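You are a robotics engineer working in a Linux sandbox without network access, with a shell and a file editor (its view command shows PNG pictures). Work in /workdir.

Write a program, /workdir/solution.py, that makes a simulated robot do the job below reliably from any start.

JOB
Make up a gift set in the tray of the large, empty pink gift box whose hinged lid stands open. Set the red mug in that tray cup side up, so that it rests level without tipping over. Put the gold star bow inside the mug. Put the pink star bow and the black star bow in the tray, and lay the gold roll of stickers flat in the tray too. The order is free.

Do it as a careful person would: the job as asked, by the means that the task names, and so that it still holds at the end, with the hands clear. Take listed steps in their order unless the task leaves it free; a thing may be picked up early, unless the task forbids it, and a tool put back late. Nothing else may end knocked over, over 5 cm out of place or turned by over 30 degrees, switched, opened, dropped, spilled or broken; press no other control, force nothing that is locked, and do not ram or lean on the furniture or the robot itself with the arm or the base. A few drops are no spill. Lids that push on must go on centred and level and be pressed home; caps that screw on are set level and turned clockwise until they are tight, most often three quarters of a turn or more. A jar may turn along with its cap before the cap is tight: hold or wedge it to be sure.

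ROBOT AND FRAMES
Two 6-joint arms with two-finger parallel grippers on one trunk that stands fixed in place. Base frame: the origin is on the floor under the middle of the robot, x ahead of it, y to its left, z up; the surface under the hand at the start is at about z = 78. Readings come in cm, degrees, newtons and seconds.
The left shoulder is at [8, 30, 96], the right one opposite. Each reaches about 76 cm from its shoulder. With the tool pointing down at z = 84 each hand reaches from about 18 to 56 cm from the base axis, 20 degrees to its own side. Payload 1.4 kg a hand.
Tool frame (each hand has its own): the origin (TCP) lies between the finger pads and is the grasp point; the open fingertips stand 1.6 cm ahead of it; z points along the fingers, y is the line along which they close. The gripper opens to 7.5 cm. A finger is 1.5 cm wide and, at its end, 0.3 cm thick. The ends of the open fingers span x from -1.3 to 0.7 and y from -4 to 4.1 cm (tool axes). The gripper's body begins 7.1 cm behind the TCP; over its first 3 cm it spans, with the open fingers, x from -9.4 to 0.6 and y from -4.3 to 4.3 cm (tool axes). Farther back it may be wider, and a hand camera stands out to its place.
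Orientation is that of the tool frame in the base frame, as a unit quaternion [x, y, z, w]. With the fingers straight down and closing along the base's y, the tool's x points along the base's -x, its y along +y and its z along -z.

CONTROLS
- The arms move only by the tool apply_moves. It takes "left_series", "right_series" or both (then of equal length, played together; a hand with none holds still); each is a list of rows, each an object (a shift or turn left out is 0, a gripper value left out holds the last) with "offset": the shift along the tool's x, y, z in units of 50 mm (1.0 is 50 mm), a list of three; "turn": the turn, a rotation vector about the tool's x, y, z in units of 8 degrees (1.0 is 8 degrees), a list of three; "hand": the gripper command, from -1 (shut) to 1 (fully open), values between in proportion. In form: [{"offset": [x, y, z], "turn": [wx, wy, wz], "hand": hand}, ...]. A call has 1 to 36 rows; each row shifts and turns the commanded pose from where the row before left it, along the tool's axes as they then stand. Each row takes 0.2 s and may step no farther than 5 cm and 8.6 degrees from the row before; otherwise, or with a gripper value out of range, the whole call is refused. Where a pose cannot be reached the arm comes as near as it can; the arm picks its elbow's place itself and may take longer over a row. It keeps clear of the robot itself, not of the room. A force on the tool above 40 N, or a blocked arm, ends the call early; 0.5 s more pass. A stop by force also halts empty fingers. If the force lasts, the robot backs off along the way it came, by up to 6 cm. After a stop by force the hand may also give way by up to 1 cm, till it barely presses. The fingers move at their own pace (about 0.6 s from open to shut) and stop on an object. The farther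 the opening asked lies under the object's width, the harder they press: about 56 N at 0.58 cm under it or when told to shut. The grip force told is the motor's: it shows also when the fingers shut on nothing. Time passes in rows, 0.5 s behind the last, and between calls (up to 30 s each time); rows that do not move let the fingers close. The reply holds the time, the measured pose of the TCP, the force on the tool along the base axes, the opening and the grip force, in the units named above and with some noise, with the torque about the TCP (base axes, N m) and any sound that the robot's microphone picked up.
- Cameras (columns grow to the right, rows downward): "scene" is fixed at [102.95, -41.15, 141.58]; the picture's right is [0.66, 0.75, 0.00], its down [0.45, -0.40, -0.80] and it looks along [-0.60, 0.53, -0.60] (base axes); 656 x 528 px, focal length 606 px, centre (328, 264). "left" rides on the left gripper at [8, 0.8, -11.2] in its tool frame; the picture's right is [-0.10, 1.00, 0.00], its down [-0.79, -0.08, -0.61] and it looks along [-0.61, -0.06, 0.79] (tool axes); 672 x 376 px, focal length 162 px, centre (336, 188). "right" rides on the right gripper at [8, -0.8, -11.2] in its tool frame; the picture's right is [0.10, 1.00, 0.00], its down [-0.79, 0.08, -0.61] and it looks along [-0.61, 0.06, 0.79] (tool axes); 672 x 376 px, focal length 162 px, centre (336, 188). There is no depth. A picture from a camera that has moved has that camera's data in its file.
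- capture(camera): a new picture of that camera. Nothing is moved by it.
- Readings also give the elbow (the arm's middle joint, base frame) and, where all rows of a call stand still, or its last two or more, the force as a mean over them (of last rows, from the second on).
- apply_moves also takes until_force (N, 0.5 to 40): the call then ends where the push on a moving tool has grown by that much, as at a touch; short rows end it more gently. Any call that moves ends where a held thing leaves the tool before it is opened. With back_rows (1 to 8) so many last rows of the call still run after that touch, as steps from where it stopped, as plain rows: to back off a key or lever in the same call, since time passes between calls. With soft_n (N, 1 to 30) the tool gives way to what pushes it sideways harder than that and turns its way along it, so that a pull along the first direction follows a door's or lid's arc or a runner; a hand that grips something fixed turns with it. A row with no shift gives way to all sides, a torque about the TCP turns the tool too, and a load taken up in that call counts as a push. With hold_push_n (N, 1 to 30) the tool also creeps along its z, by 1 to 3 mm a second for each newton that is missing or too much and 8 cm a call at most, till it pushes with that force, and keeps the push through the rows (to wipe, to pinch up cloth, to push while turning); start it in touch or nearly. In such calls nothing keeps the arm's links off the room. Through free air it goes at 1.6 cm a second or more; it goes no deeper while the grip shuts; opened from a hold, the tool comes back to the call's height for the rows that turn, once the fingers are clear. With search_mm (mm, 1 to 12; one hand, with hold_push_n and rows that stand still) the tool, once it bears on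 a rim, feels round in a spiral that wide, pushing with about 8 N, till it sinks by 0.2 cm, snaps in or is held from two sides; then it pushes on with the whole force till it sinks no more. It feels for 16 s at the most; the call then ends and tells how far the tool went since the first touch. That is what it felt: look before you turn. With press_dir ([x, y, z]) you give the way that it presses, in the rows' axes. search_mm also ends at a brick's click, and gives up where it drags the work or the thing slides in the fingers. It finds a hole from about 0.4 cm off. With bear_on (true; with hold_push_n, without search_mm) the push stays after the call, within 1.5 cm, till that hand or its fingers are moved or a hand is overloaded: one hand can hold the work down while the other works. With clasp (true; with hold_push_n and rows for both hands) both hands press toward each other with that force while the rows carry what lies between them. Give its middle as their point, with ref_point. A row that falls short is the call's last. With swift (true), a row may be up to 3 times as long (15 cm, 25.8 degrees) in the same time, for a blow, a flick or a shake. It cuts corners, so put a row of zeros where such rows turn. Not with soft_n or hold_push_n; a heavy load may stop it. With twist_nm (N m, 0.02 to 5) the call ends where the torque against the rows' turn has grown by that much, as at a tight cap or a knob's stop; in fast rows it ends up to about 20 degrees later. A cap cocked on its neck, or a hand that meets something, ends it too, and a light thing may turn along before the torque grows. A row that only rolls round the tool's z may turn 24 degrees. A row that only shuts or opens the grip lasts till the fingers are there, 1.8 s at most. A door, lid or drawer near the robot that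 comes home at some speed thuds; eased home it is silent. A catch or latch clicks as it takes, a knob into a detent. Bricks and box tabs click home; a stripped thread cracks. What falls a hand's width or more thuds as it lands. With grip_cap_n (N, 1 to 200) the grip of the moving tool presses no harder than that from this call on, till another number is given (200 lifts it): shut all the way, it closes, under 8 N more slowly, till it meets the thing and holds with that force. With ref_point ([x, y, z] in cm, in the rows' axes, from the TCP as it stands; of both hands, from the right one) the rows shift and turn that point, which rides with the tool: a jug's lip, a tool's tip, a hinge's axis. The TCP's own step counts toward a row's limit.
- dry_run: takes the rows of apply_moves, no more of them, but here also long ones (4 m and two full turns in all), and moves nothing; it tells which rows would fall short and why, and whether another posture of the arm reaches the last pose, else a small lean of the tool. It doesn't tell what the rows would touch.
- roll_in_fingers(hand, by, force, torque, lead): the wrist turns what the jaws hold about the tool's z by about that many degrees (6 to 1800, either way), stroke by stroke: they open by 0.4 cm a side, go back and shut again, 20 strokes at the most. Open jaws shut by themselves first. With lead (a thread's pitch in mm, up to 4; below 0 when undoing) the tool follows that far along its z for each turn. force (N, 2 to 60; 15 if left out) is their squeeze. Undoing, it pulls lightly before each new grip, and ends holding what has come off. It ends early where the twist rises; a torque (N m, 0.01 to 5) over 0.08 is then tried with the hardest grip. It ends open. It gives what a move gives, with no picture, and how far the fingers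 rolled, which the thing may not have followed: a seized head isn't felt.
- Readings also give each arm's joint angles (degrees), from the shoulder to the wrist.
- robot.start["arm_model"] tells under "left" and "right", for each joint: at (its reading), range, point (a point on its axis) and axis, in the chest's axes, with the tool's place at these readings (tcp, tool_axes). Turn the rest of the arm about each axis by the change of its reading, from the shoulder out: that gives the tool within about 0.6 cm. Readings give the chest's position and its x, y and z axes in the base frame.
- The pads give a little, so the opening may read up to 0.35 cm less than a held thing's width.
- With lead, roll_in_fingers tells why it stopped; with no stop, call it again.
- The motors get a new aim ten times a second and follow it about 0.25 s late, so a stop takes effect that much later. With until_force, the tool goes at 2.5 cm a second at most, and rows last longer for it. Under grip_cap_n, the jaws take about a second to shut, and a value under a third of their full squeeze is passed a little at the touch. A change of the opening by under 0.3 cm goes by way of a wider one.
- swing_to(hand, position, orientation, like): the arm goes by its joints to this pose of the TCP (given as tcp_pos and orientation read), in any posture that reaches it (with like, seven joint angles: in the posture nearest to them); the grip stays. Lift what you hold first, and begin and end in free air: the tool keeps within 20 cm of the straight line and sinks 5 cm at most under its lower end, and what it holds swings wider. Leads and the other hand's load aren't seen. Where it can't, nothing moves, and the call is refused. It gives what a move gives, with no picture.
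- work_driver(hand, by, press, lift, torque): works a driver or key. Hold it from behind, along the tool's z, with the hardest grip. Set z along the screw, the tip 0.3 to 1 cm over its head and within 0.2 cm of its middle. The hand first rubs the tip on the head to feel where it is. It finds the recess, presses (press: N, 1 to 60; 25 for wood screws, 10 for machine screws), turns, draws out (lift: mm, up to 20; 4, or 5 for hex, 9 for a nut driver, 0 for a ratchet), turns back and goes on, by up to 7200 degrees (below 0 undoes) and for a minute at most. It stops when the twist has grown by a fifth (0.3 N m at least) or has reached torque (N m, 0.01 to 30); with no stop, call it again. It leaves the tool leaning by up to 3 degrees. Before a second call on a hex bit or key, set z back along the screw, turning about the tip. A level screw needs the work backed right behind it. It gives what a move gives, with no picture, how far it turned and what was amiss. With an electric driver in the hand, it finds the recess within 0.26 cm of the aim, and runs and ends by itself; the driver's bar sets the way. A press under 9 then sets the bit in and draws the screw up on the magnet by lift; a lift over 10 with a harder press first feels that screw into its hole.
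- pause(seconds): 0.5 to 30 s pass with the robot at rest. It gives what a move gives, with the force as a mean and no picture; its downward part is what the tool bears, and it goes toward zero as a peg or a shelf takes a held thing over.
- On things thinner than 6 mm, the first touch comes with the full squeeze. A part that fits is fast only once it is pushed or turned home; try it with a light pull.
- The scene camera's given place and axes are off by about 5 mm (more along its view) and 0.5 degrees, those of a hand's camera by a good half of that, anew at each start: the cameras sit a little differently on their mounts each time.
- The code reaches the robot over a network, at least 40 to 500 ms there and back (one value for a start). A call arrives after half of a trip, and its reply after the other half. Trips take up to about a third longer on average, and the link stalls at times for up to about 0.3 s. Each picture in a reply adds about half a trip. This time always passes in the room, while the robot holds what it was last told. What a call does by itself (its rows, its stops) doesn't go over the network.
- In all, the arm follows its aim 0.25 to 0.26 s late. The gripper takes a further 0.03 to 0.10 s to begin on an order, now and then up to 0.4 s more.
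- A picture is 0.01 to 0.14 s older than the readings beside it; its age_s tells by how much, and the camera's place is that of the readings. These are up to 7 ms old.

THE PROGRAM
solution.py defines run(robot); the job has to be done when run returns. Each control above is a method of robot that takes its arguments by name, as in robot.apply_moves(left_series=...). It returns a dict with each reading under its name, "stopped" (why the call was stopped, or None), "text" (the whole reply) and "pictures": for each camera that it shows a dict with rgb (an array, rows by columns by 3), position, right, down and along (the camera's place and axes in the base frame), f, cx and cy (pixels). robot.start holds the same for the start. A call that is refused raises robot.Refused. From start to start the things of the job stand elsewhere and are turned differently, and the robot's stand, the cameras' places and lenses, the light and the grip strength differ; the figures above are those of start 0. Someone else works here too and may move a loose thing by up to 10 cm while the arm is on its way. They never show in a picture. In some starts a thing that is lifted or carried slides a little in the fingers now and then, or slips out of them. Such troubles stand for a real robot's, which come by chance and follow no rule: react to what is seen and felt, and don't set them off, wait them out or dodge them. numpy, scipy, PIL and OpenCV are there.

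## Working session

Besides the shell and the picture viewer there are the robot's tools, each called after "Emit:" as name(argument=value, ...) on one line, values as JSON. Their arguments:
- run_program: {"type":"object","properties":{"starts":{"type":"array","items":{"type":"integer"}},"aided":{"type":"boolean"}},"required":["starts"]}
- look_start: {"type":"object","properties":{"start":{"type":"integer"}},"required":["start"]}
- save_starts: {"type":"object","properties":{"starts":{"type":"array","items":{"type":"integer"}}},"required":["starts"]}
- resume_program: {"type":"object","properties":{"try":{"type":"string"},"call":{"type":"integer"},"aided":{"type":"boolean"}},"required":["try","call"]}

Start 0 reads:
t: 0.0
left_tcp_pos: [39.77, 30.09, 88.53]
left_orientation: [0.003, 1.0, 0.003, 0.003]
left_ft_force: [-0.3, 0.5, 0.0]
left_moment: [0.02, 0.02, 0.02]
left_grip_width: 7.49
left_grasp_force: 0.0
left_joint angles: [0.1, 26.6, 0.0, 93.3, 59.8, 90.3, -0.3]
left_elbow: [19.89, 30.19, 119.57]
right_tcp_pos: [39.84, -30.33, 88.44]
right_orientation: [0.0, 1.0, -0.004, 0.003]
right_ft_force: [-0.8, -1.0, 0.3]
right_moment: [0.02, 0.0, 0.04]
right_grip_width: 7.51
right_grasp_force: 0.0
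right_joint angles: [-0.3, 26.8, 0.0, 93.2, 59.7, 90.5, -0.3]
right_elbow: [19.89, -29.85, 119.73]
chest position: [-0.0, 0.02, 95.98]
chest axes: [[1.0, 0.0, 0.0], [0.0, 1.0, 0.0], [0.0, 0.0, 1.0]]
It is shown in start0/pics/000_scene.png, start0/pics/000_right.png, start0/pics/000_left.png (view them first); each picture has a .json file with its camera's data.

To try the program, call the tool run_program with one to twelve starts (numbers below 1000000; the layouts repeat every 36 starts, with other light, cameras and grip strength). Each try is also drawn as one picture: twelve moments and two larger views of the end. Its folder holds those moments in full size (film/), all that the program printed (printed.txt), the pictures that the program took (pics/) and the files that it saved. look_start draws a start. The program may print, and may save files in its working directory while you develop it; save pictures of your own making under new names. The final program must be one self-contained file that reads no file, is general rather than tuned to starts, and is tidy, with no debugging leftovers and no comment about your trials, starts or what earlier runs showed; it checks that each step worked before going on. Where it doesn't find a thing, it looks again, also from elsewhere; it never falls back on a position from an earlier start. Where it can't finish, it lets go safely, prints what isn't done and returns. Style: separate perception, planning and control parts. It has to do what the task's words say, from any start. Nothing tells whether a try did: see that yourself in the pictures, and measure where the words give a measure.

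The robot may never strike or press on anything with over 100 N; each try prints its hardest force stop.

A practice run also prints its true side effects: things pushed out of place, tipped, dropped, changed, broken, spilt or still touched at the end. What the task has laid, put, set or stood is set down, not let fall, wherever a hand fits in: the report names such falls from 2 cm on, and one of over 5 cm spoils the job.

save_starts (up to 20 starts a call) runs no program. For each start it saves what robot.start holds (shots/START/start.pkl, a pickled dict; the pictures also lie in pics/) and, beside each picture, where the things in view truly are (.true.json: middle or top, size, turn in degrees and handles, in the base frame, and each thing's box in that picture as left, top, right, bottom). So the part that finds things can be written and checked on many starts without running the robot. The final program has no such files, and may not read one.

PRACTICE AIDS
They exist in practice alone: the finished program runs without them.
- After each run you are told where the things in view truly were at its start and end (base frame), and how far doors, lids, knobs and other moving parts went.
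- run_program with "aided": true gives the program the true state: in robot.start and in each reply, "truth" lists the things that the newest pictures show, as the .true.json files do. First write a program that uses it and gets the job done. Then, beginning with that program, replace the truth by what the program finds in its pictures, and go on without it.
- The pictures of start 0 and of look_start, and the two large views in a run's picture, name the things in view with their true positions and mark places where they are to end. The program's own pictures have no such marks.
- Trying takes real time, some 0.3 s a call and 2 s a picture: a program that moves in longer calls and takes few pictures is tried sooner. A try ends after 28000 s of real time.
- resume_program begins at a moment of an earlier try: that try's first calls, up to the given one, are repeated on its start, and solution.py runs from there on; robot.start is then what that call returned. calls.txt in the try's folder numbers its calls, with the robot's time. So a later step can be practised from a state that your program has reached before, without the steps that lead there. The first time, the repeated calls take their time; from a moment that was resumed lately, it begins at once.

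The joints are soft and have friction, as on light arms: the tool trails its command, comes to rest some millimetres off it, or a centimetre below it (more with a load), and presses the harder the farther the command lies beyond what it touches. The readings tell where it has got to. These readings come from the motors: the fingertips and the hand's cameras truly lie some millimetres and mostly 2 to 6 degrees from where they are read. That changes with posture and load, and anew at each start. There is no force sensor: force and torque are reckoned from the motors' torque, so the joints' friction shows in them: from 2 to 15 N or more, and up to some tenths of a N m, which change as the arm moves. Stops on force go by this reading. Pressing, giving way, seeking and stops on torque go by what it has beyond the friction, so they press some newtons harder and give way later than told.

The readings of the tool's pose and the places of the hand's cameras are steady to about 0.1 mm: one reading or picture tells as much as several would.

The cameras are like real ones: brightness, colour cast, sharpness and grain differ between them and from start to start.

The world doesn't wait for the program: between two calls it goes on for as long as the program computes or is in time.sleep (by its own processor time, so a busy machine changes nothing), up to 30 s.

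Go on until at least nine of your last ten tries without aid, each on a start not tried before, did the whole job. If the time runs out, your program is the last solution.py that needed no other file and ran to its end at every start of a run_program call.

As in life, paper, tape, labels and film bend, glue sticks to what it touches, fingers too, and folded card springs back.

```bash
cd /workdir; ls -laR . | head -50; cat start0/pics/*.json; nproc; free -g; python3 -c "import cv2, scipy, numpy; print(cv2.__version__, scipy.__version__, numpy.__version__)"; pip list 2>/dev/null
```

```text
.:
total 16
drwxr-xr-x  4 agent agent 4096 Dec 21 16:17 .
drwxr-xr-x 22 root  root  4096 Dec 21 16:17 ..
drwxr-xr-x  2 agent agent 4096 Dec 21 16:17 pics
drwxr-xr-x  3 agent agent 4096 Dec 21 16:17 start0

./pics:
total 8
drwxr-xr-x 2 agent agent 4096 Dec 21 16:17 .
drwxr-xr-x 4 agent agent 4096 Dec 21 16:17 ..

./start0:
total 12
drwxr-xr-x 3 agent agent 4096 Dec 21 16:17 .
drwxr-xr-x 4 agent agent 4096 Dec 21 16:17 ..
drwxr-xr-x 2 agent agent 4096 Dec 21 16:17 pics

./start0/pics:
total 1120
drwxr-xr-x 2 agent agent   4096 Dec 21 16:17 .
drwxr-xr-x 3 agent agent   4096 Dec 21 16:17 ..
-rw-r--r-- 1 agent agent    196 Jan  1  1970 000_left.json
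-rw-r--r-- 1 agent agent 325799 Jan  1  1970 000_left.png
-rw-r--r-- 1 agent agent    195 Jan  1  1970 000_right.json
-rw-r--r-- 1 agent agent 308949 Jan  1  1970 000_right.png
-rw-r--r-- 1 agent agent    195 Jan  1  1970 000_scene.json
-rw-r--r-- 1 agent agent 485327 Jan  1  1970 000_scene.png
{"position": [31.71, 30.76, 99.72], "right": [0.1023, 0.9948, 0.0064], "down": [0.7841, -0.0846, 0.6149], "along": [0.6122, -0.0579, -0.7886], "f": 162.1, "cx": 336.0, "cy": 188.0, "age_s": 0.089}{"position": [31.84, -30.95, 99.61], "right": [-0.099, 0.995, -0.0082], "down": [0.7841, 0.0831, 0.6151], "along": [0.6128, 0.0545, -0.7884], "f": 162.1, "cx": 336.0, "cy": 188.0, "age_s": 0.103}{"position": [102.95, -41.15, 141.58], "right": [0.6628, 0.7488, 0.0], "down": [0.4486, -0.397, -0.8007], "along": [-0.5996, 0.5307, -0.599], "f": 606.2, "cx": 328.0, "cy": 264.0, "age_s": 0.095}2
               total        used        free      shared  buff/cache   available
Mem:               3           0           3           0           0           3
Swap:              0           0           0
4.12.0 1.16.1 2.3.5
```

View /workdir/start0/pics/000_scene.png

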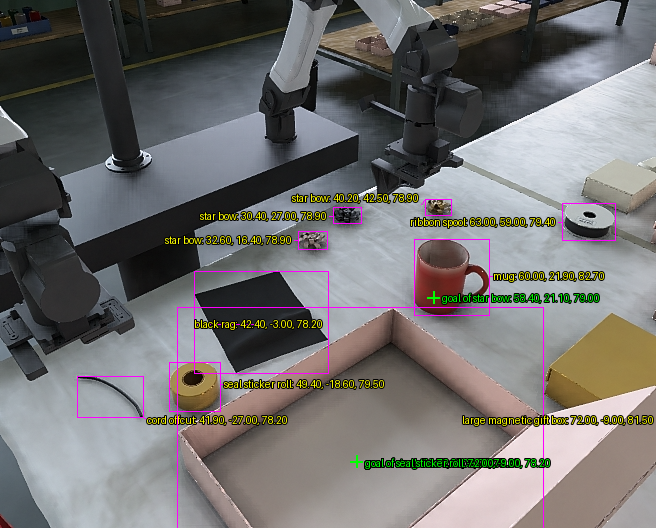

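View /workdir/start0/pics/000_right.png

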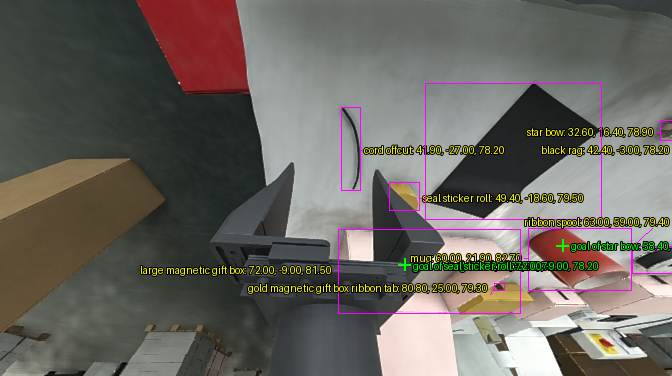

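View /workdir/start0/pics/000_left.png

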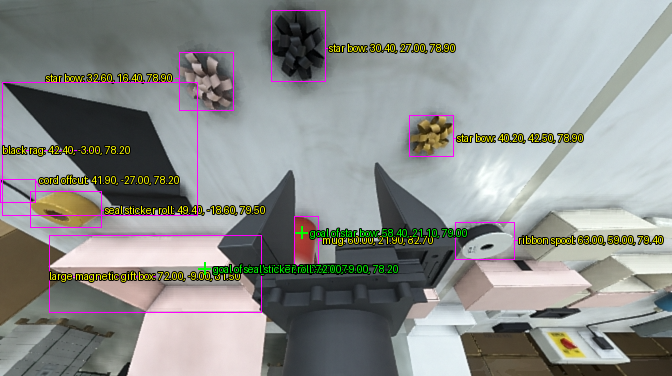

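Emit:
save_starts(starts=[0,1,2,3,4,5,6,7,8,9,10,11,12,13,14,15,16,17,18,19])

```text
shots/0: start.pkl, pics/000_scene.true.json, pics/000_right.true.json, pics/000_left.true.json
shots/1: start.pkl, pics/000_scene.true.json, pics/000_right.true.json, pics/000_left.true.json
shots/2: start.pkl, pics/000_scene.true.json, pics/000_right.true.json, pics/000_left.true.json
shots/3: start.pkl, pics/000_scene.true.json, pics/000_right.true.json, pics/000_left.true.json
shots/4: start.pkl, pics/000_scene.true.json, pics/000_right.true.json, pics/000_left.true.json
shots/5: start.pkl, pics/000_scene.true.json, pics/000_right.true.json, pics/000_left.true.json
shots/6: start.pkl, pics/000_scene.true.json, pics/000_right.true.json, pics/000_left.true.json
shots/7: start.pkl, pics/000_scene.true.json, pics/000_right.true.json, pics/000_left.true.json
shots/8: start.pkl, pics/000_scene.true.json, pics/000_right.true.json, pics/000_left.true.json
shots/9: start.pkl, pics/000_scene.true.json, pics/000_right.true.json, pics/000_left.true.json
shots/10: start.pkl, pics/000_scene.true.json, pics/000_right.true.json, pics/000_left.true.json
shots/11: start.pkl, pics/000_scene.true.json, pics/000_right.true.json, pics/000_left.true.json
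shots/12: start.pkl, pics/000_scene.true.json, pics/000_right.true.json, pics/000_left.true.json
shots/13: start.pkl, pics/000_scene.true.json, pics/000_right.true.json, pics/000_left.true.json
shots/14: start.pkl, pics/000_scene.true.json, pics/000_right.true.json, pics/000_left.true.json
shots/15: start.pkl, pics/000_scene.true.json, pics/000_right.true.json, pics/000_left.true.json
shots/16: start.pkl, pics/000_scene.true.json, pics/000_right.true.json, pics/000_left.true.json
shots/17: start.pkl, pics/000_scene.true.json, pics/000_right.true.json, pics/000_left.true.json
shots/18: start.pkl, pics/000_scene.true.json, pics/000_right.true.json, pics/000_left.true.json
shots/19: start.pkl, pics/000_scene.true.json, pics/000_right.true.json, pics/000_left.true.json
```

```bash
cd /workdir; ls -R shots/0; cat shots/0/pics/000_scene.true.json; echo; python3 -c "
import pickle
s=pickle.load(open('shots/0/start.pkl','rb'))
for k,v in s.items():
    if k=='pictures':
        for c,p in v.items(): print(c,{a:(b if a!='rgb' else b.shape) for a,b in p.items()})
    else: print(k,repr(v))
"
```

```text
shots/0:
pics
start.pkl

shots/0/pics:
000_left.json
000_left.png
000_left.true.json
000_right.json
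000_right.png
000_right.true.json
000_scene.json
000_scene.png
000_scene.true.json
{"time_s": 0.0, "things": [{"name": "mug", "centre": [60.0, 21.9, 82.7], "size": [11.6, 7.8, 9.5], "yaw": 25.0, "tilt": 0, "foot_top_z": [78.0, 87.5], "handles": [[64.9, 24.1, 83.5]], "box": [414, 239, 489, 315]}, {"name": "pink large magnetic gift box tray", "top": [72.0, -9.0, 78.2], "size": [33.5, 24.2], "yaw": -92.0}, {"name": "star bow", "centre": [40.2, 42.5, 78.9], "size": [5.2, 5.2, 1.9], "yaw": 168.0, "tilt": 0, "foot_top_z": [78.0, 79.9], "box": [425, 199, 451, 215]}, {"name": "star bow", "centre": [32.6, 16.4, 78.9], "size": [5.2, 5.2, 1.9], "yaw": -68.0, "tilt": 0, "foot_top_z": [78.0, 79.9], "box": [298, 231, 327, 249]}, {"name": "star bow", "centre": [30.4, 27.0, 78.9], "size": [5.2, 5.2, 1.9], "yaw": 9.0, "tilt": 0, "foot_top_z": [78.0, 79.9], "box": [333, 207, 361, 223]}, {"name": "seal sticker roll", "centre": [49.4, -18.6, 79.5], "size": [6.4, 6.4, 3.0], "yaw": -152.0, "tilt": 0, "foot_top_z": [78.0, 81.0], "box": [169, 362, 220, 411]}, {"name": "cord offcut", "centre": [41.9, -27.0, 78.2], "corners": [[35.9, -29.7, 78.2], [48.2, -26.2, 78.2], [48.2, -26.2, 78.2], [35.9, -29.7, 78.2]], "top_z": 78.2, "box": [77, 376, 143, 417]}, {"name": "black rag", "centre": [42.4, -3.0, 78.2], "corners": [[50.0, -12.4, 78.2], [53.5, 1.9, 78.1], [35.0, 6.6, 78.1], [30.9, -7.7, 78.1]], "top_z": 79.3, "box": [194, 271, 328, 373]}, {"name": "ribbon spool", "centre": [63.0, 59.0, 79.4], "size": [9.0, 9.0, 2.8], "yaw": -164.0, "tilt": 0, "foot_top_z": [78.0, 80.8], "box": [562, 203, 615, 240]}, {"name": "large magnetic gift box", "centre": [72.0, -9.0, 81.5], "size": [34.5, 25.2, 7.0], "yaw": -92.0, "tilt": 0, "foot_top_z": [78.0, 85.0], "box": [177, 307, 543, 528]}, {"name": "gold magnetic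 gift box ribbon tab", "centre": [80.8, 25.0, 79.3], "moves": "turns", "axis": [0.0, 1.0, 0.0], "pivot": [80.8, 25.0, 80.4], "now": 0.0, "shut_open": [-150.0, 150.0]}]}
stopped None
text 't: 0.0\nleft_tcp_pos: [39.77, 30.09, 88.53]\nleft_orientation: [0.003, 1.0, 0.003, 0.003]\nleft_ft_force: [-0.3, 0.5, 0.0]\nleft_moment: [0.02, 0.02, 0.02]\nleft_grip_width: 7.49\nleft_grasp_force: 0.0\nleft_joint angles: [0.1, 26.6, 0.0, 93.3, 59.8, 90.3, -0.3]\nleft_elbow: [19.89, 30.19, 119.57]\nright_tcp_pos: [39.84, -30.33, 88.44]\nright_orientation: [0.0, 1.0, -0.004, 0.003]\nright_ft_force: [-0.8, -1.0, 0.3]\nright_moment: [0.02, 0.0, 0.04]\nright_grip_width: 7.51\nright_grasp_force: 0.0\nright_joint angles: [-0.3, 26.8, 0.0, 93.2, 59.7, 90.5, -0.3]\nright_elbow: [19.89, -29.85, 119.73]\nchest position: [-0.0, 0.02, 95.98]\nchest axes: [[1.0, 0.0, 0.0], [0.0, 1.0, 0.0], [0.0, 0.0, 1.0]]'
t 0.0
left_tcp_pos [39.77, 30.09, 88.53]
left_orientation [0.003, 1.0, 0.003, 0.003]
left_ft_force [-0.3, 0.5, 0.0]
left_moment [0.02, 0.02, 0.02]
left_grip_width 7.49
left_grasp_force 0.0
left_joint angles [0.1, 26.6, 0.0, 93.3, 59.8, 90.3, -0.3]
left_elbow [19.89, 30.19, 119.57]
right_tcp_pos [39.84, -30.33, 88.44]
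right_orientation [0.0, 1.0, -0.004, 0.003]
right_ft_force [-0.8, -1.0, 0.3]
right_moment [0.02, 0.0, 0.04]
right_grip_width 7.51
right_grasp_force 0.0
right_joint angles [-0.3, 26.8, 0.0, 93.2, 59.7, 90.5, -0.3]
right_elbow [19.89, -29.85, 119.73]
chest position [-0.0, 0.02, 95.98]
chest axes [[1.0, 0.0, 0.0], [0.0, 1.0, 0.0], [0.0, 0.0, 1.0]]
scene {'position': array([102.95, -41.15, 141.58]), 'right': array([0.6628, 0.7488, 0.    ]), 'down': array([ 0.4486, -0.397 , -0.8007]), 'along': array([-0.5996,  0.5307, -0.599 ]), 'f': 606.2, 'cx': 328.0, 'cy': 264.0, 'age_s': 0.095, 'rgb': (528, 656, 3)}
right {'position': array([ 31.84, -30.95,  99.61]), 'right': array([-0.099 ,  0.995 , -0.0082]), 'down': array([0.7841, 0.0831, 0.6151]), 'along': array([ 0.6128,  0.0545, -0.7884]), 'f': 162.1, 'cx': 336.0, 'cy': 188.0, 'age_s': 0.103, 'rgb': (376, 672, 3)}
left {'position': array([31.71, 30.76, 99.72]), 'right': array([0.1023, 0.9948, 0.0064]), 'down': array([ 0.7841, -0.0846,  0.6149]), 'along': array([ 0.6122, -0.0579, -0.7886]), 'f': 162.1, 'cx': 336.0, 'cy': 188.0, 'age_s': 0.089, 'rgb': (376, 672, 3)}
arm_model {'left': {'at': [0.06, 26.61, 0.0, 93.3, 59.82, 90.32, -0.26], 'range': [[-148.0, 173.0], [-88.0, 118.0], [0.0, 0.0], [2.0, 175.0], [-88.0, 88.0], [2.0, 178.0], [-118.0, 118.0]], 'point': [[6.0, 30.0, -4.09], [8.0, 30.0, 0.0], [8.0, 30.0, 0.0], [19.83, 29.98, 23.6], [44.05, 29.95, 16.59], [48.04, 29.95, 9.21], [44.11, 29.98, 5.66]], 'axis': [[0.0, 0.0, -1.0], [0.0011, 1.0, 0.0], [0.0, 0.0, 0.0], [0.0011, 1.0, 0.0], [0.0011, 1.0, 0.0], [1.0, -0.0011, 0.0047], [-0.0047, -0.0056, 1.0]], 'slides': [False, False, False, False, False, False, False], 'tcp': [39.77, 30.08, -7.46], 'tool_axes': [[-1.0, 0.0056, -0.0047], [0.0056, 1.0, 0.0057], [0.0047, 0.0056, -1.0]]}, 'right':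 {'at': [-0.29, 26.8, 0.0, 93.22, 59.67, 90.47, -0.33], 'range': [[-148.0, 173.0], [-88.0, 118.0], [0.0, 0.0], [2.0, 175.0], [-88.0, 88.0], [2.0, 178.0], [-118.0, 118.0]], 'point': [[6.0, -30.0, -4.09], [8.0, -30.01, 0.0], [8.0, -30.01, 0.0], [19.9, -30.07, 23.56], [44.12, -30.19, 16.5], [48.11, -30.21, 9.12], [44.18, -30.22, 5.57]], 'axis': [[0.0, 0.0, 1.0], [0.0051, 1.0, 0.0], [0.0, 0.0, 0.0], [0.0051, 1.0, 0.0], [0.0051, 1.0, 0.0], [-1.0, 0.0051, -0.0053], [0.0052, -0.0083, -1.0]], 'slides': [False, False, False, False, False, False, False], 'tcp': [39.84, -30.33, -7.55], 'tool_axes': [[-1.0, -0.0007, -0.0052], [-0.0007, 1.0, -0.0083], [0.0052, -0.0083, -1.0]]}}
```

Emit:
save_starts(starts=[20,21,22,23,24,25,26,27,28,29,30,31,32,33,34,35])

```text
shots/20: start.pkl, pics/000_scene.true.json, pics/000_right.true.json, pics/000_left.true.json
shots/21: start.pkl, pics/000_scene.true.json, pics/000_right.true.json, pics/000_left.true.json
shots/22: start.pkl, pics/000_scene.true.json, pics/000_right.true.json, pics/000_left.true.json
shots/23: start.pkl, pics/000_scene.true.json, pics/000_right.true.json, pics/000_left.true.json
shots/24: start.pkl, pics/000_scene.true.json, pics/000_right.true.json, pics/000_left.true.json
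shots/25: start.pkl, pics/000_scene.true.json, pics/000_right.true.json, pics/000_left.true.json
shots/26: start.pkl, pics/000_scene.true.json, pics/000_right.true.json, pics/000_left.true.json
shots/27: start.pkl, pics/000_scene.true.json, pics/000_right.true.json, pics/000_left.true.json
shots/28: start.pkl, pics/000_scene.true.json, pics/000_right.true.json, pics/000_left.true.json
shots/29: start.pkl, pics/000_scene.true.json, pics/000_right.true.json, pics/000_left.true.json
shots/30: start.pkl, pics/000_scene.true.json, pics/000_right.true.json, pics/000_left.true.json
shots/31: start.pkl, pics/000_scene.true.json, pics/000_right.true.json, pics/000_left.true.json
shots/32: start.pkl, pics/000_scene.true.json, pics/000_right.true.json, pics/000_left.true.json
shots/33: start.pkl, pics/000_scene.true.json, pics/000_right.true.json, pics/000_left.true.json
shots/34: start.pkl, pics/000_scene.true.json, pics/000_right.true.json, pics/000_left.true.json
shots/35: start.pkl, pics/000_scene.true.json, pics/000_right.true.json, pics/000_left.true.json
```

```bash
cd /workdir; cat > mont.py <<'E'
import sys, cv2, numpy as np
def mont(files, out, cols=3, scale=1.0, labels=None):
    ims=[]
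    for i,f in enumerate(files):
        im=cv2.imread(f) if isinstance(f,str) else f.copy()
        if scale!=1: im=cv2.resize(im,None,fx=scale,fy=scale,interpolation=cv2.INTER_AREA if scale<1 else cv2.INTER_CUBIC)
        if labels: cv2.putText(im,str(labels[i]),(5,20),0,0.7,(0,255,0),2)
        ims.append(im)
    h=max(i.shape[0] for i in ims); w=max(i.shape[1] for i in ims)
    rows=(len(ims)+cols-1)//cols
    M=np.zeros((rows*h,cols*w,3),np.uint8)
    for k,im in enumerate(ims):
        r,c=divmod(k,cols); M[r*h:r*h+im.shape[0],c*w:c*w+im.shape[1]]=im
    cv2.imwrite(out,M)
E
mkdir -p v; python3 -c "
from mont import *
for k in range(4):
    r=range(9*k,9*k+9)
    mont([f'shots/{i}/pics/000_scene.png' for i in r],f'v/s{k}.png',3,1.0,list(r))
"
python3 -c "
import json
for i in range(36):
    seen={}
    for c in ['scene','left','right']:
        for t in json.load(open(f'shots/{i}/pics/000_{c}.true.json'))['things']:
            p=t.get('centre') or t.get('top')
            seen.setdefault((t['name'],tuple(p)),(t,[]))[1].append(c[0])
    print('---',i)
    for (n,p),(t,cs) in sorted(seen.items()):
        if n in('mug','star bow','seal sticker roll') or 'large' in n:
            print('  ',n,p,t.get('size'),t.get('yaw'),t.get('tilt'),''.join(cs))
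    print('   other:',[(n,p[:2]) for (n,p) in seen if not(n in('mug','star bow','seal sticker roll') or 'large' in n)])
" > layouts.txt; head -60 layouts.txt
```

```text
--- 0
   large magnetic gift box (72.0, -9.0, 81.5) [34.5, 25.2, 7.0] -92.0 0 slr
   mug (60.0, 21.9, 82.7) [11.6, 7.8, 9.5] 25.0 0 slr
   pink large magnetic gift box tray (72.0, -9.0, 78.2) [33.5, 24.2] -92.0 None slr
   seal sticker roll (49.4, -18.6, 79.5) [6.4, 6.4, 3.0] -152.0 0 slr
   star bow (30.4, 27.0, 78.9) [5.2, 5.2, 1.9] 9.0 0 slr
   star bow (32.6, 16.4, 78.9) [5.2, 5.2, 1.9] -68.0 0 slr
   star bow (40.2, 42.5, 78.9) [5.2, 5.2, 1.9] 168.0 0 slr
   other: [('cord offcut', (41.9, -27.0)), ('black rag', (42.4, -3.0)), ('ribbon spool', (63.0, 59.0)), ('gold magnetic gift box ribbon tab', (80.8, 25.0))]
--- 1
   large magnetic gift box (67.0, -19.0, 81.5) [34.5, 25.2, 7.0] -92.0 0 slr
   mug (65.4, 11.2, 82.7) [11.6, 7.8, 9.5] -117.0 0 slr
   pink large magnetic gift box tray (67.0, -19.0, 78.2) [33.5, 24.2] -92.0 None slr
   seal sticker roll (32.5, -31.3, 79.5) [6.4, 6.4, 3.0] 163.0 0 slr
   star bow (24.3, 23.2, 78.9) [5.2, 5.2, 1.9] 90.0 0 slr
   star bow (37.8, 19.3, 78.9) [5.2, 5.2, 1.9] -153.0 0 slr
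   star bow (50.7, 9.7, 78.9) [5.2, 5.2, 1.9] 58.0 0 slr
   other: [('cord offcut', (36.9, -37.0)), ('black rag', (37.4, -13.0)), ('ribbon spool', (58.0, 49.0)), ('sliding gift box', (56.0, 65.0)), ('gold magnetic gift box ribbon tab', (75.8, 15.0)), ('pink sliding gift box ribbon tab', (78.4, 39.0)), ('gold magnetic gift box lid', (80.8, 15.0)), ('pink magnetic gift box ribbon tab', (68.3, 63.0))]
--- 2
   large magnetic gift box (72.0, -9.0, 81.5) [34.5, 25.2, 7.0] -92.0 0 slr
   mug (66.1, 28.6, 82.7) [11.6, 7.8, 9.5] 127.0 0 slr
   pink large magnetic gift box tray (72.0, -9.0, 78.2) [33.5, 24.2] -92.0 None slr
   seal sticker roll (52.7, -21.2, 79.5) [6.4, 6.4, 3.0] -61.0 0 slr
   star bow (28.4, 20.2, 78.9) [5.2, 5.2, 1.9] 148.0 0 slr
   star bow (45.2, 24.7, 78.9) [5.2, 5.2, 1.9] 160.0 0 slr
   star bow (49.3, 12.4, 78.9) [5.2, 5.2, 1.9] -139.0 0 slr
   other: [('cord offcut', (41.9, -27.0)), ('black rag', (42.4, -3.0)), ('ribbon spool', (63.0, 59.0)), ('gold magnetic gift box ribbon tab', (80.8, 25.0))]
--- 3
   large magnetic gift box (77.0, -14.0, 81.5) [34.5, 25.2, 7.0] -92.0 0 slr
   mug (74.0, 13.6, 82.7) [11.6, 7.8, 9.5] -168.0 0 slr
   pink large magnetic gift box tray (77.0, -14.0, 78.2) [33.5, 24.2] -92.0 None slr
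   seal sticker roll (43.4, -21.8, 79.5) [6.4, 6.4, 3.0] 170.0 0 slr
   star bow (36.9, 20.1, 78.9) [5.2, 5.2, 1.9] 146.0 0 slr
   star bow (48.6, 20.0, 78.9) [5.2, 5.2, 1.9] 79.0 0 slr
   star bow (49.0, 7.2, 78.9) [5.2, 5.2, 1.9] -103.0 0 slr
   other: [('cord offcut', (46.9, -32.0)), ('black rag', (47.4, -8.0)), ('ribbon spool', (68.0, 54.0))]
--- 4
   large magnetic gift box (51.6, -57.3, 81.5) [34.5, 25.2, 7.0] -137.0 0 slr
   mug (67.0, -20.1, 82.7) [11.6, 7.8, 9.5] 64.0 0 slr
   pink large magnetic gift box tray (51.6, -57.3, 78.2) [33.5, 24.2] -137.0 None slr
   seal sticker roll (26.7, -44.5, 79.5) [6.4, 6.4, 3.0] 52.0 0 slr
   star bow (37.7, -14.2, 78.9) [5.2, 5.2, 1.9] -1.0 0 slr
   star bow (58.0, -26.6, 78.9) [5.2, 5.2, 1.9] -50.0 0 slr
   star bow (64.1, 3.0, 78.9) [5.2, 5.2, 1.9] -150.0 0 slr
   other: [('black rag', (34.9, -32.1)), ('cord offcut', (17.6, -48.7))]
--- 5
   large magnetic gift box (67.0, -9.0, 81.5) [34.5, 25.2, 7.0] -92.0 0 slr
   mug (64.1, 25.0, 82.7) [11.6, 7.8, 9.5] -157.0 0 slr
   pink large magnetic gift box tray (67.0, -9.0, 78.2) [33.5, 24.2] -92.0 None slr
   seal sticker roll (45.7, -21.5, 79.5) [6.4, 6.4, 3.0] 176.0 0 slr
   star bow (36.1, 21.6, 78.9) [5.2, 5.2, 1.9] 96.0 0 slr
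   star bow (37.1, 35.7, 78.9) [5.2, 5.2, 1.9] 104.0 0 slr
   star bow (46.6, 15.8, 78.9) [5.2, 5.2, 1.9] -68.0 0 slr
   other: [('cord offcut', (36.9, -27.0)), ('black rag', (37.4, -3.0)), ('ribbon spool', (58.0, 59.0)), ('gold magnetic gift box ribbon tab', (75.8, 25.0)), ('gold magnetic gift box lid', (80.8, 25.0)), ('magnetic gift box', (82.0, 25.0))]
--- 6
   large magnetic gift box (67.0, -14.0, 81.5) [34.5, 25.2, 7.0] -92.0 0 slr
   mug (57.4, 20.8, 82.7) [11.6, 7.8, 9.5] 98.0 0 slr
   pink large magnetic gift box tray (67.0, -14.0, 78.2) [33.5, 24.2] -92.0 None slr
   seal sticker roll (26.3, -24.4, 79.5) [6.4, 6.4, 3.0] -122.0 0 slr
   star bow (22.6, 24.6, 79.0) [5.2, 5.2, 1.9] -58.0 0 slr
```

View /workdir/v/s0.png

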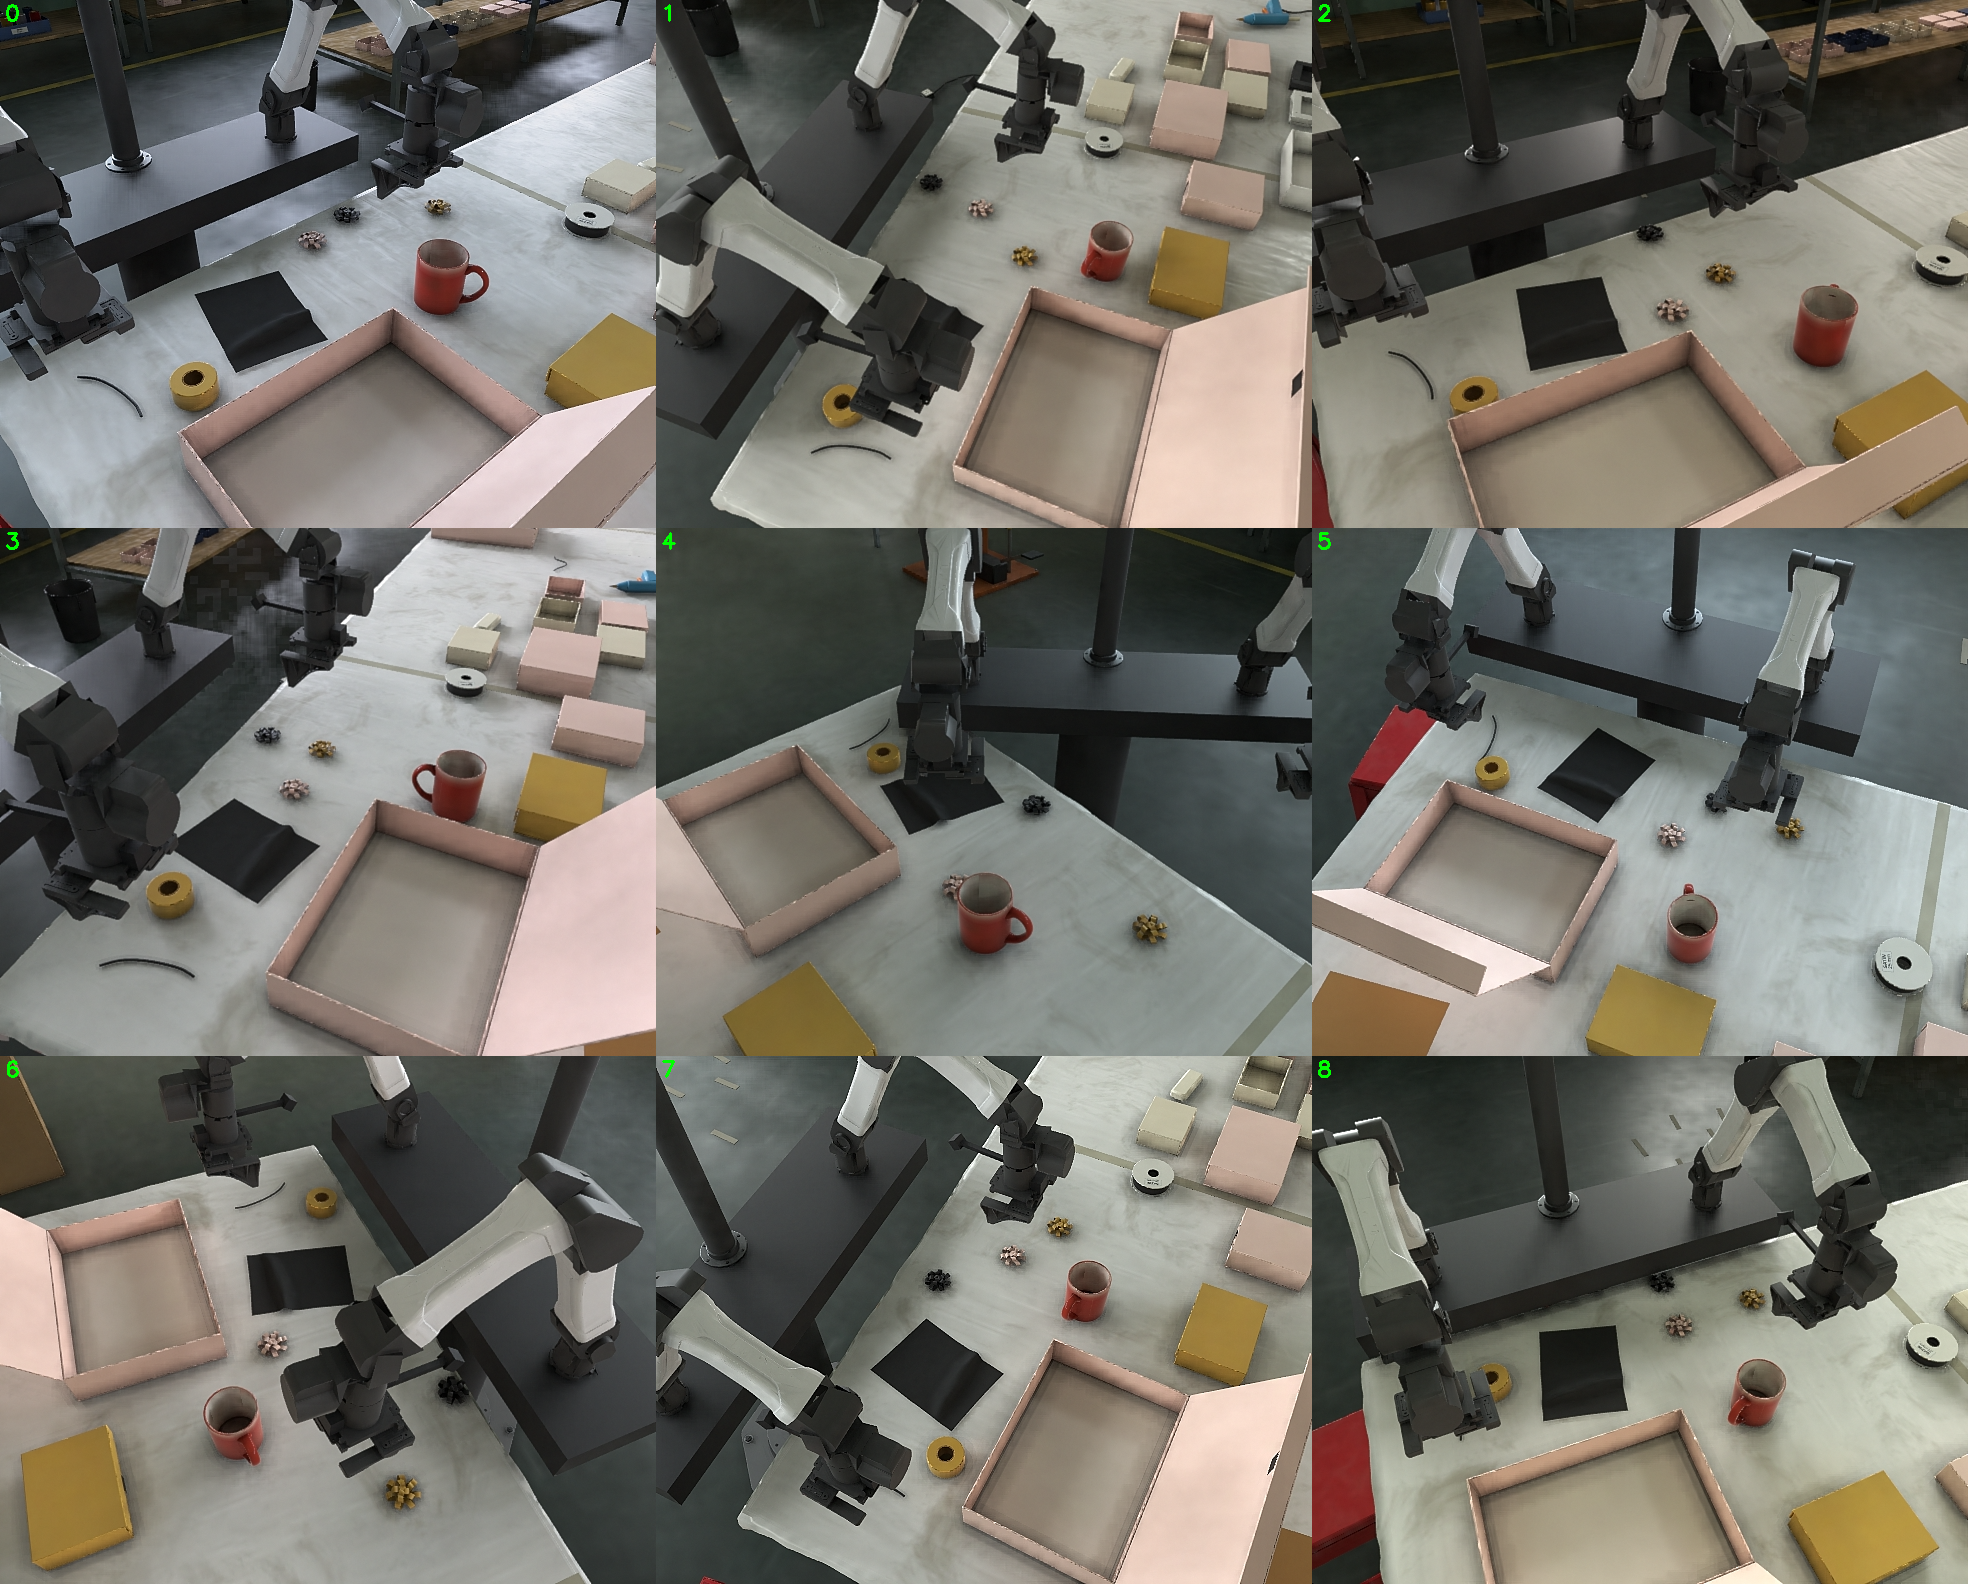

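View /workdir/v/s1.png

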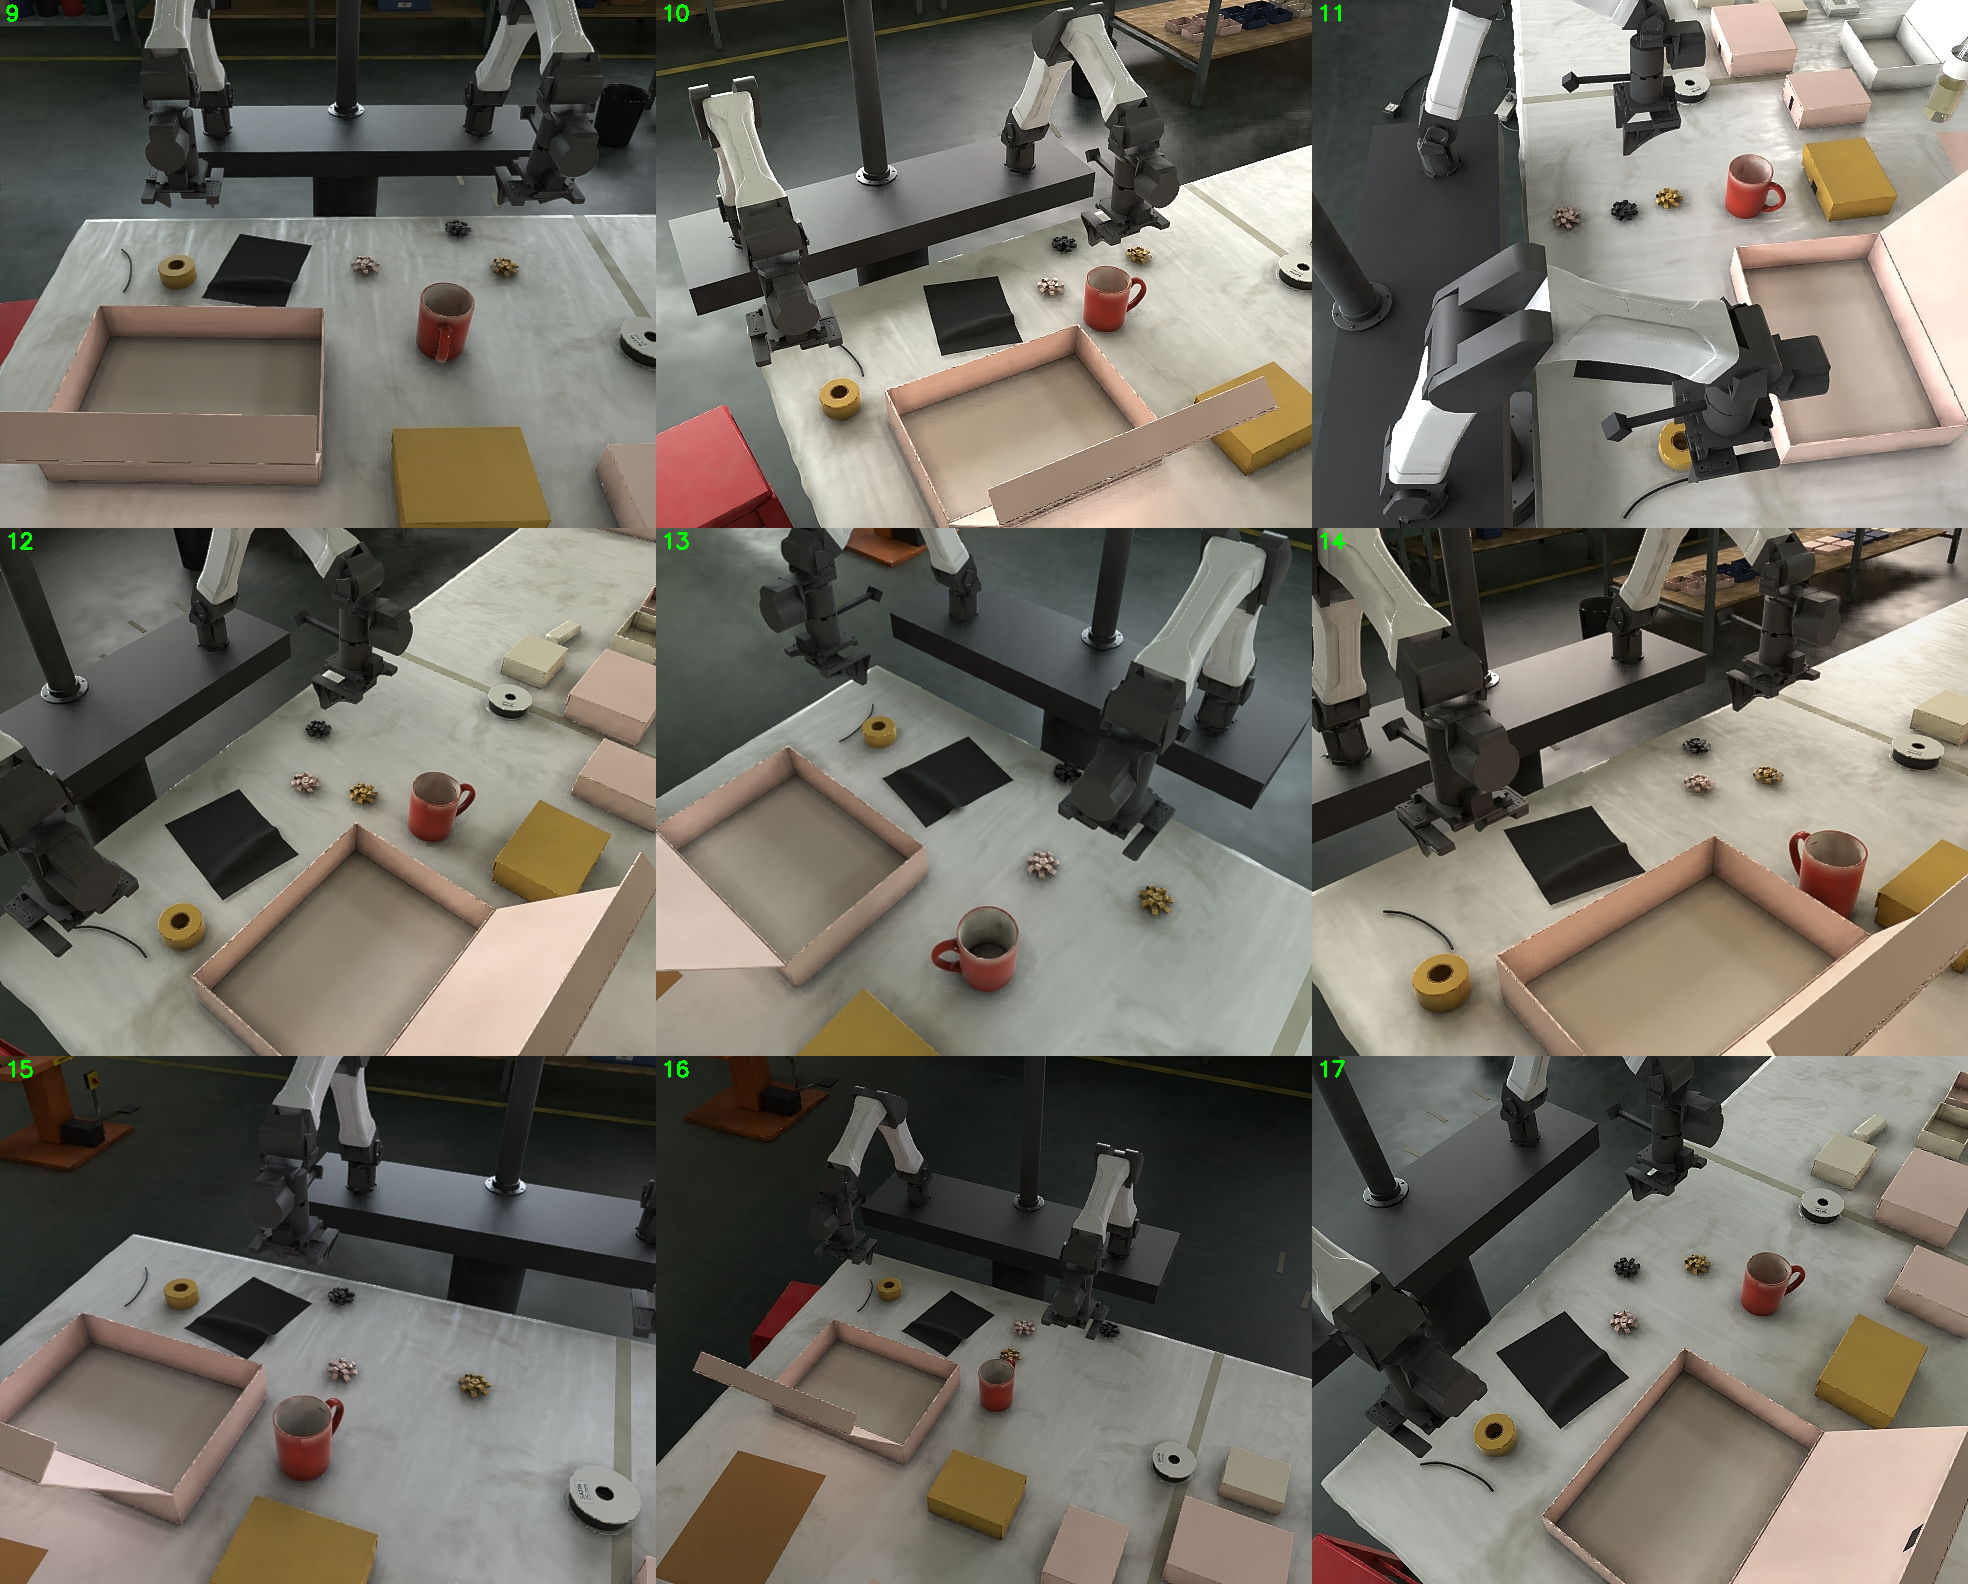

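```bash
cd /workdir; python3 -c "
import json,pickle,numpy as np
for i in range(36):
    seen={}
    for c in ['scene','left','right']:
        for t in json.load(open(f'shots/{i}/pics/000_{c}.true.json'))['things']:
            p=t.get('centre') or t.get('top')
            seen.setdefault((t['name'],tuple(p)),(t,[]))[1].append(c[0])
    s=pickle.load(open(f'shots/{i}/start.pkl','rb'))
    o=f'{i:2d} '
    for (n,p),(t,cs) in sorted(seen.items()):
        sh={'mug':'M','star bow':'b','seal sticker roll':'R','large magnetic gift box':'X'}.get(n)
        if sh: o+=f'{sh}({p[0]:.0f},{p[1]:.0f}'+(f',{t[\"yaw\"]:.0f}' if sh in 'MX' else '')+')'+('' if 's' in cs else '!')+' '
    print(o, 'cam',np.round(s['pictures']['scene']['position']), 'z',s['left_tcp_pos'][2], [t['foot_top_z'] for (n,p),(t,cs) in seen.items() if n=='mug'][0])
"
```

```text
 0 X(72,-9,-92) M(60,22,25) R(49,-19) b(30,27) b(33,16) b(40,42)  cam [103. -41. 142.] z 88.53 [78.0, 87.5]
 1 X(67,-19,-92) M(65,11,-117) R(32,-31) b(24,23) b(38,19) b(51,10)  cam [ 68. -60. 165.] z 88.45 [78.0, 87.5]
 2 X(72,-9,-92) M(66,29,127) R(53,-21) b(28,20) b(45,25) b(49,12)  cam [112. -29. 145.] z 88.56 [78.0, 87.5]
 3 X(77,-14,-92) M(74,14,-168) R(43,-22) b(37,20) b(49,20) b(49,7)  cam [ 87. -65. 146.] z 88.48 [78.0, 87.5]
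 4 X(52,-57,-137) M(67,-20,64) R(27,-44) b(38,-14) b(58,-27) b(64,3)  cam [123. -18. 157.] z 88.41 [78.0, 87.5]
 5 X(67,-9,-92) M(64,25,-157) R(46,-22) b(36,22) b(37,36) b(47,16)  cam [120.  38. 188.] z 88.5 [78.0, 87.5]
 6 X(67,-14,-92) M(57,21,98) R(26,-24) b(23,25) b(38,37) b(47,5)  cam [ 59.  61. 163.] z 88.39 [78.0, 87.5]
 7 X(72,-9,-92) M(61,20,-104) R(52,-18) b(33,15) b(44,27) b(50,38)  cam [ 78. -58. 196.] z 88.66 [78.0, 87.5]
 8 X(62,-14,-92) M(52,16,-65) R(30,-24) b(19,14) b(30,29) b(30,13)  cam [ 89. -20. 164.] z 88.42 [78.0, 87.5]
 9 X(77,-24,-92) M(68,11,-12) R(49,-32) b(36,21) b(47,1) b(48,27)  cam [130.  -8. 145.] z 88.54 [78.0, 87.5]
10 X(67,-4,-92) M(50,25,77) R(47,-26) b(28,28) b(38,40) b(38,19)  cam [128. -41. 169.] z 88.54 [78.0, 87.5]
11 X(67,-14,-92) M(63,17,-45) R(40,-26) b(28,20) b(38,20) b(47,22)  cam [ 30. -57. 163.] z 88.49 [78.0, 87.5]
12 X(72,-9,-92) M(68,22,56) R(49,-20) b(37,28) b(44,15) b(54,19)  cam [ 95. -43. 158.] z 88.5 [78.0, 87.5]
13 X(72,-9,-92) M(68,25,-39) R(42,-21) b(28,14) b(42,39) b(48,22)  cam [ 96.  49. 154.] z 88.46 [78.0, 87.5]
14 X(72,-19,-92) M(73,6,170) R(53,-40) b(34,22) b(43,14) b(49,24)  cam [110. -60. 142.] z 88.57 [78.0, 87.5]
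15 X(77,-44,-92) M(73,-15,154) R(48,-52) b(37,-24) b(52,4) b(56,-17)  cam [127.   7. 151.] z 88.54 [78.0, 87.5]
16 X(72,-9,-92) M(59,18,172) R(39,-22) b(29,35) b(37,16) b(48,16)  cam [161.  60. 206.] z 88.53 [78.0, 87.5]
17 X(77,-14,-92) M(70,26,47) R(48,-24) b(44,17) b(51,6) b(55,25)  cam [ 88. -42. 162.] z 88.68 [78.0, 87.5]
18 X(67,-14,-92) M(53,23,118) R(32,-25) b(28,18) b(28,28) b(47,10)  cam [ 64. -96. 176.] z 88.52 [78.0, 87.5]
19 X(52,-57,-137) M(58,-25,-121) R(28,-46) b(41,-19) b(50,1) b(64,-12)  cam [106. -74. 156.] z 88.54 [78.0, 87.5]
20 X(72,-49,-92) M(64,-16,118) R(39,-56) b(34,-24) b(50,-21) b(55,-0)  cam [123. -16. 159.] z 88.48 [78.0, 87.5]
21 X(77,-14,-92) M(66,20,-158) R(45,-23) b(35,12) b(49,39) b(54,11)  cam [ 89. -34. 166.] z 88.5 [78.0, 87.5]
22 X(72,-14,-92) M(57,19,34) R(32,-23) b(30,14) b(38,27) b(47,29)  cam [ 71. -94. 172.] z 88.73 [78.0, 87.5]
23 X(67,-9,-92) M(63,20,-159) R(27,-21) b(36,15) b(38,42) b(39,34)  cam [ 39. -66. 195.] z 88.63 [78.0, 87.5]
24 X(72,-9,-92) M(56,31,99) R(54,-20) b(34,16) b(42,23) b(50,44)  cam [ 82.  72. 160.] z 88.74 [78.0, 87.5]
25 X(67,-14,-92) M(58,18,2) R(36,-24) b(23,28) b(32,12) b(32,34)  cam [ 58. 133. 198.] z 88.46 [78.0, 87.5]
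26 X(72,-9,-92) M(70,30,13) R(47,-20) b(36,13) b(46,32) b(58,32)  cam [ 88. -55. 151.] z 89.12 [78.0, 87.5]
27 X(72,-9,-92) M(63,17,-9) R(47,-22) b(32,32) b(43,33) b(50,10)  cam [105. 106. 213.] z 88.59 [78.0, 87.5]
28 M(61,36,3) R(48,-8) b(34,37) b(42,21) b(42,49)  cam [123. -21. 142.] z 88.2 [78.0, 87.5]
29 X(67,-9,-92) M(66,18,157) R(26,-24) b(24,29) b(33,15) b(38,44)  cam [  3.  88. 184.] z 88.63 [78.0, 87.5]
30 X(77,-14,-92) M(71,21,-151) R(53,-22) b(35,13) b(43,27) b(48,7)  cam [ 97. -33. 163.] z 88.47 [78.0, 87.5]
31 X(62,-9,-92) M(54,28,-154) R(29,-22) b(24,33) b(32,13) b(42,17)  cam [109.  36. 145.] z 88.83 [78.0, 87.5]
32 X(67,-4,-92) M(57,31,179) R(49,-16) b(23,17) b(34,32) b(44,32)  cam [ 86.  65. 156.] z 88.48 [78.0, 87.5]
33 X(72,-14,-92) M(58,22,67) R(45,-22) b(30,14) b(45,14) b(57,8)  cam [121.  -7. 141.] z 88.47 [78.0, 87.5]
34 X(67,-19,-92) M(66,8,75) R(34,-27) b(29,21) b(29,12) b(39,26)  cam [126.  24. 184.] z 89.19 [78.0, 87.5]
35 X(67,-14,-92) M(52,21,-87) R(32,-24) b(28,18) b(30,27) b(43,21)  cam [104. -13. 159.] z 88.81 [78.0, 87.5]
```

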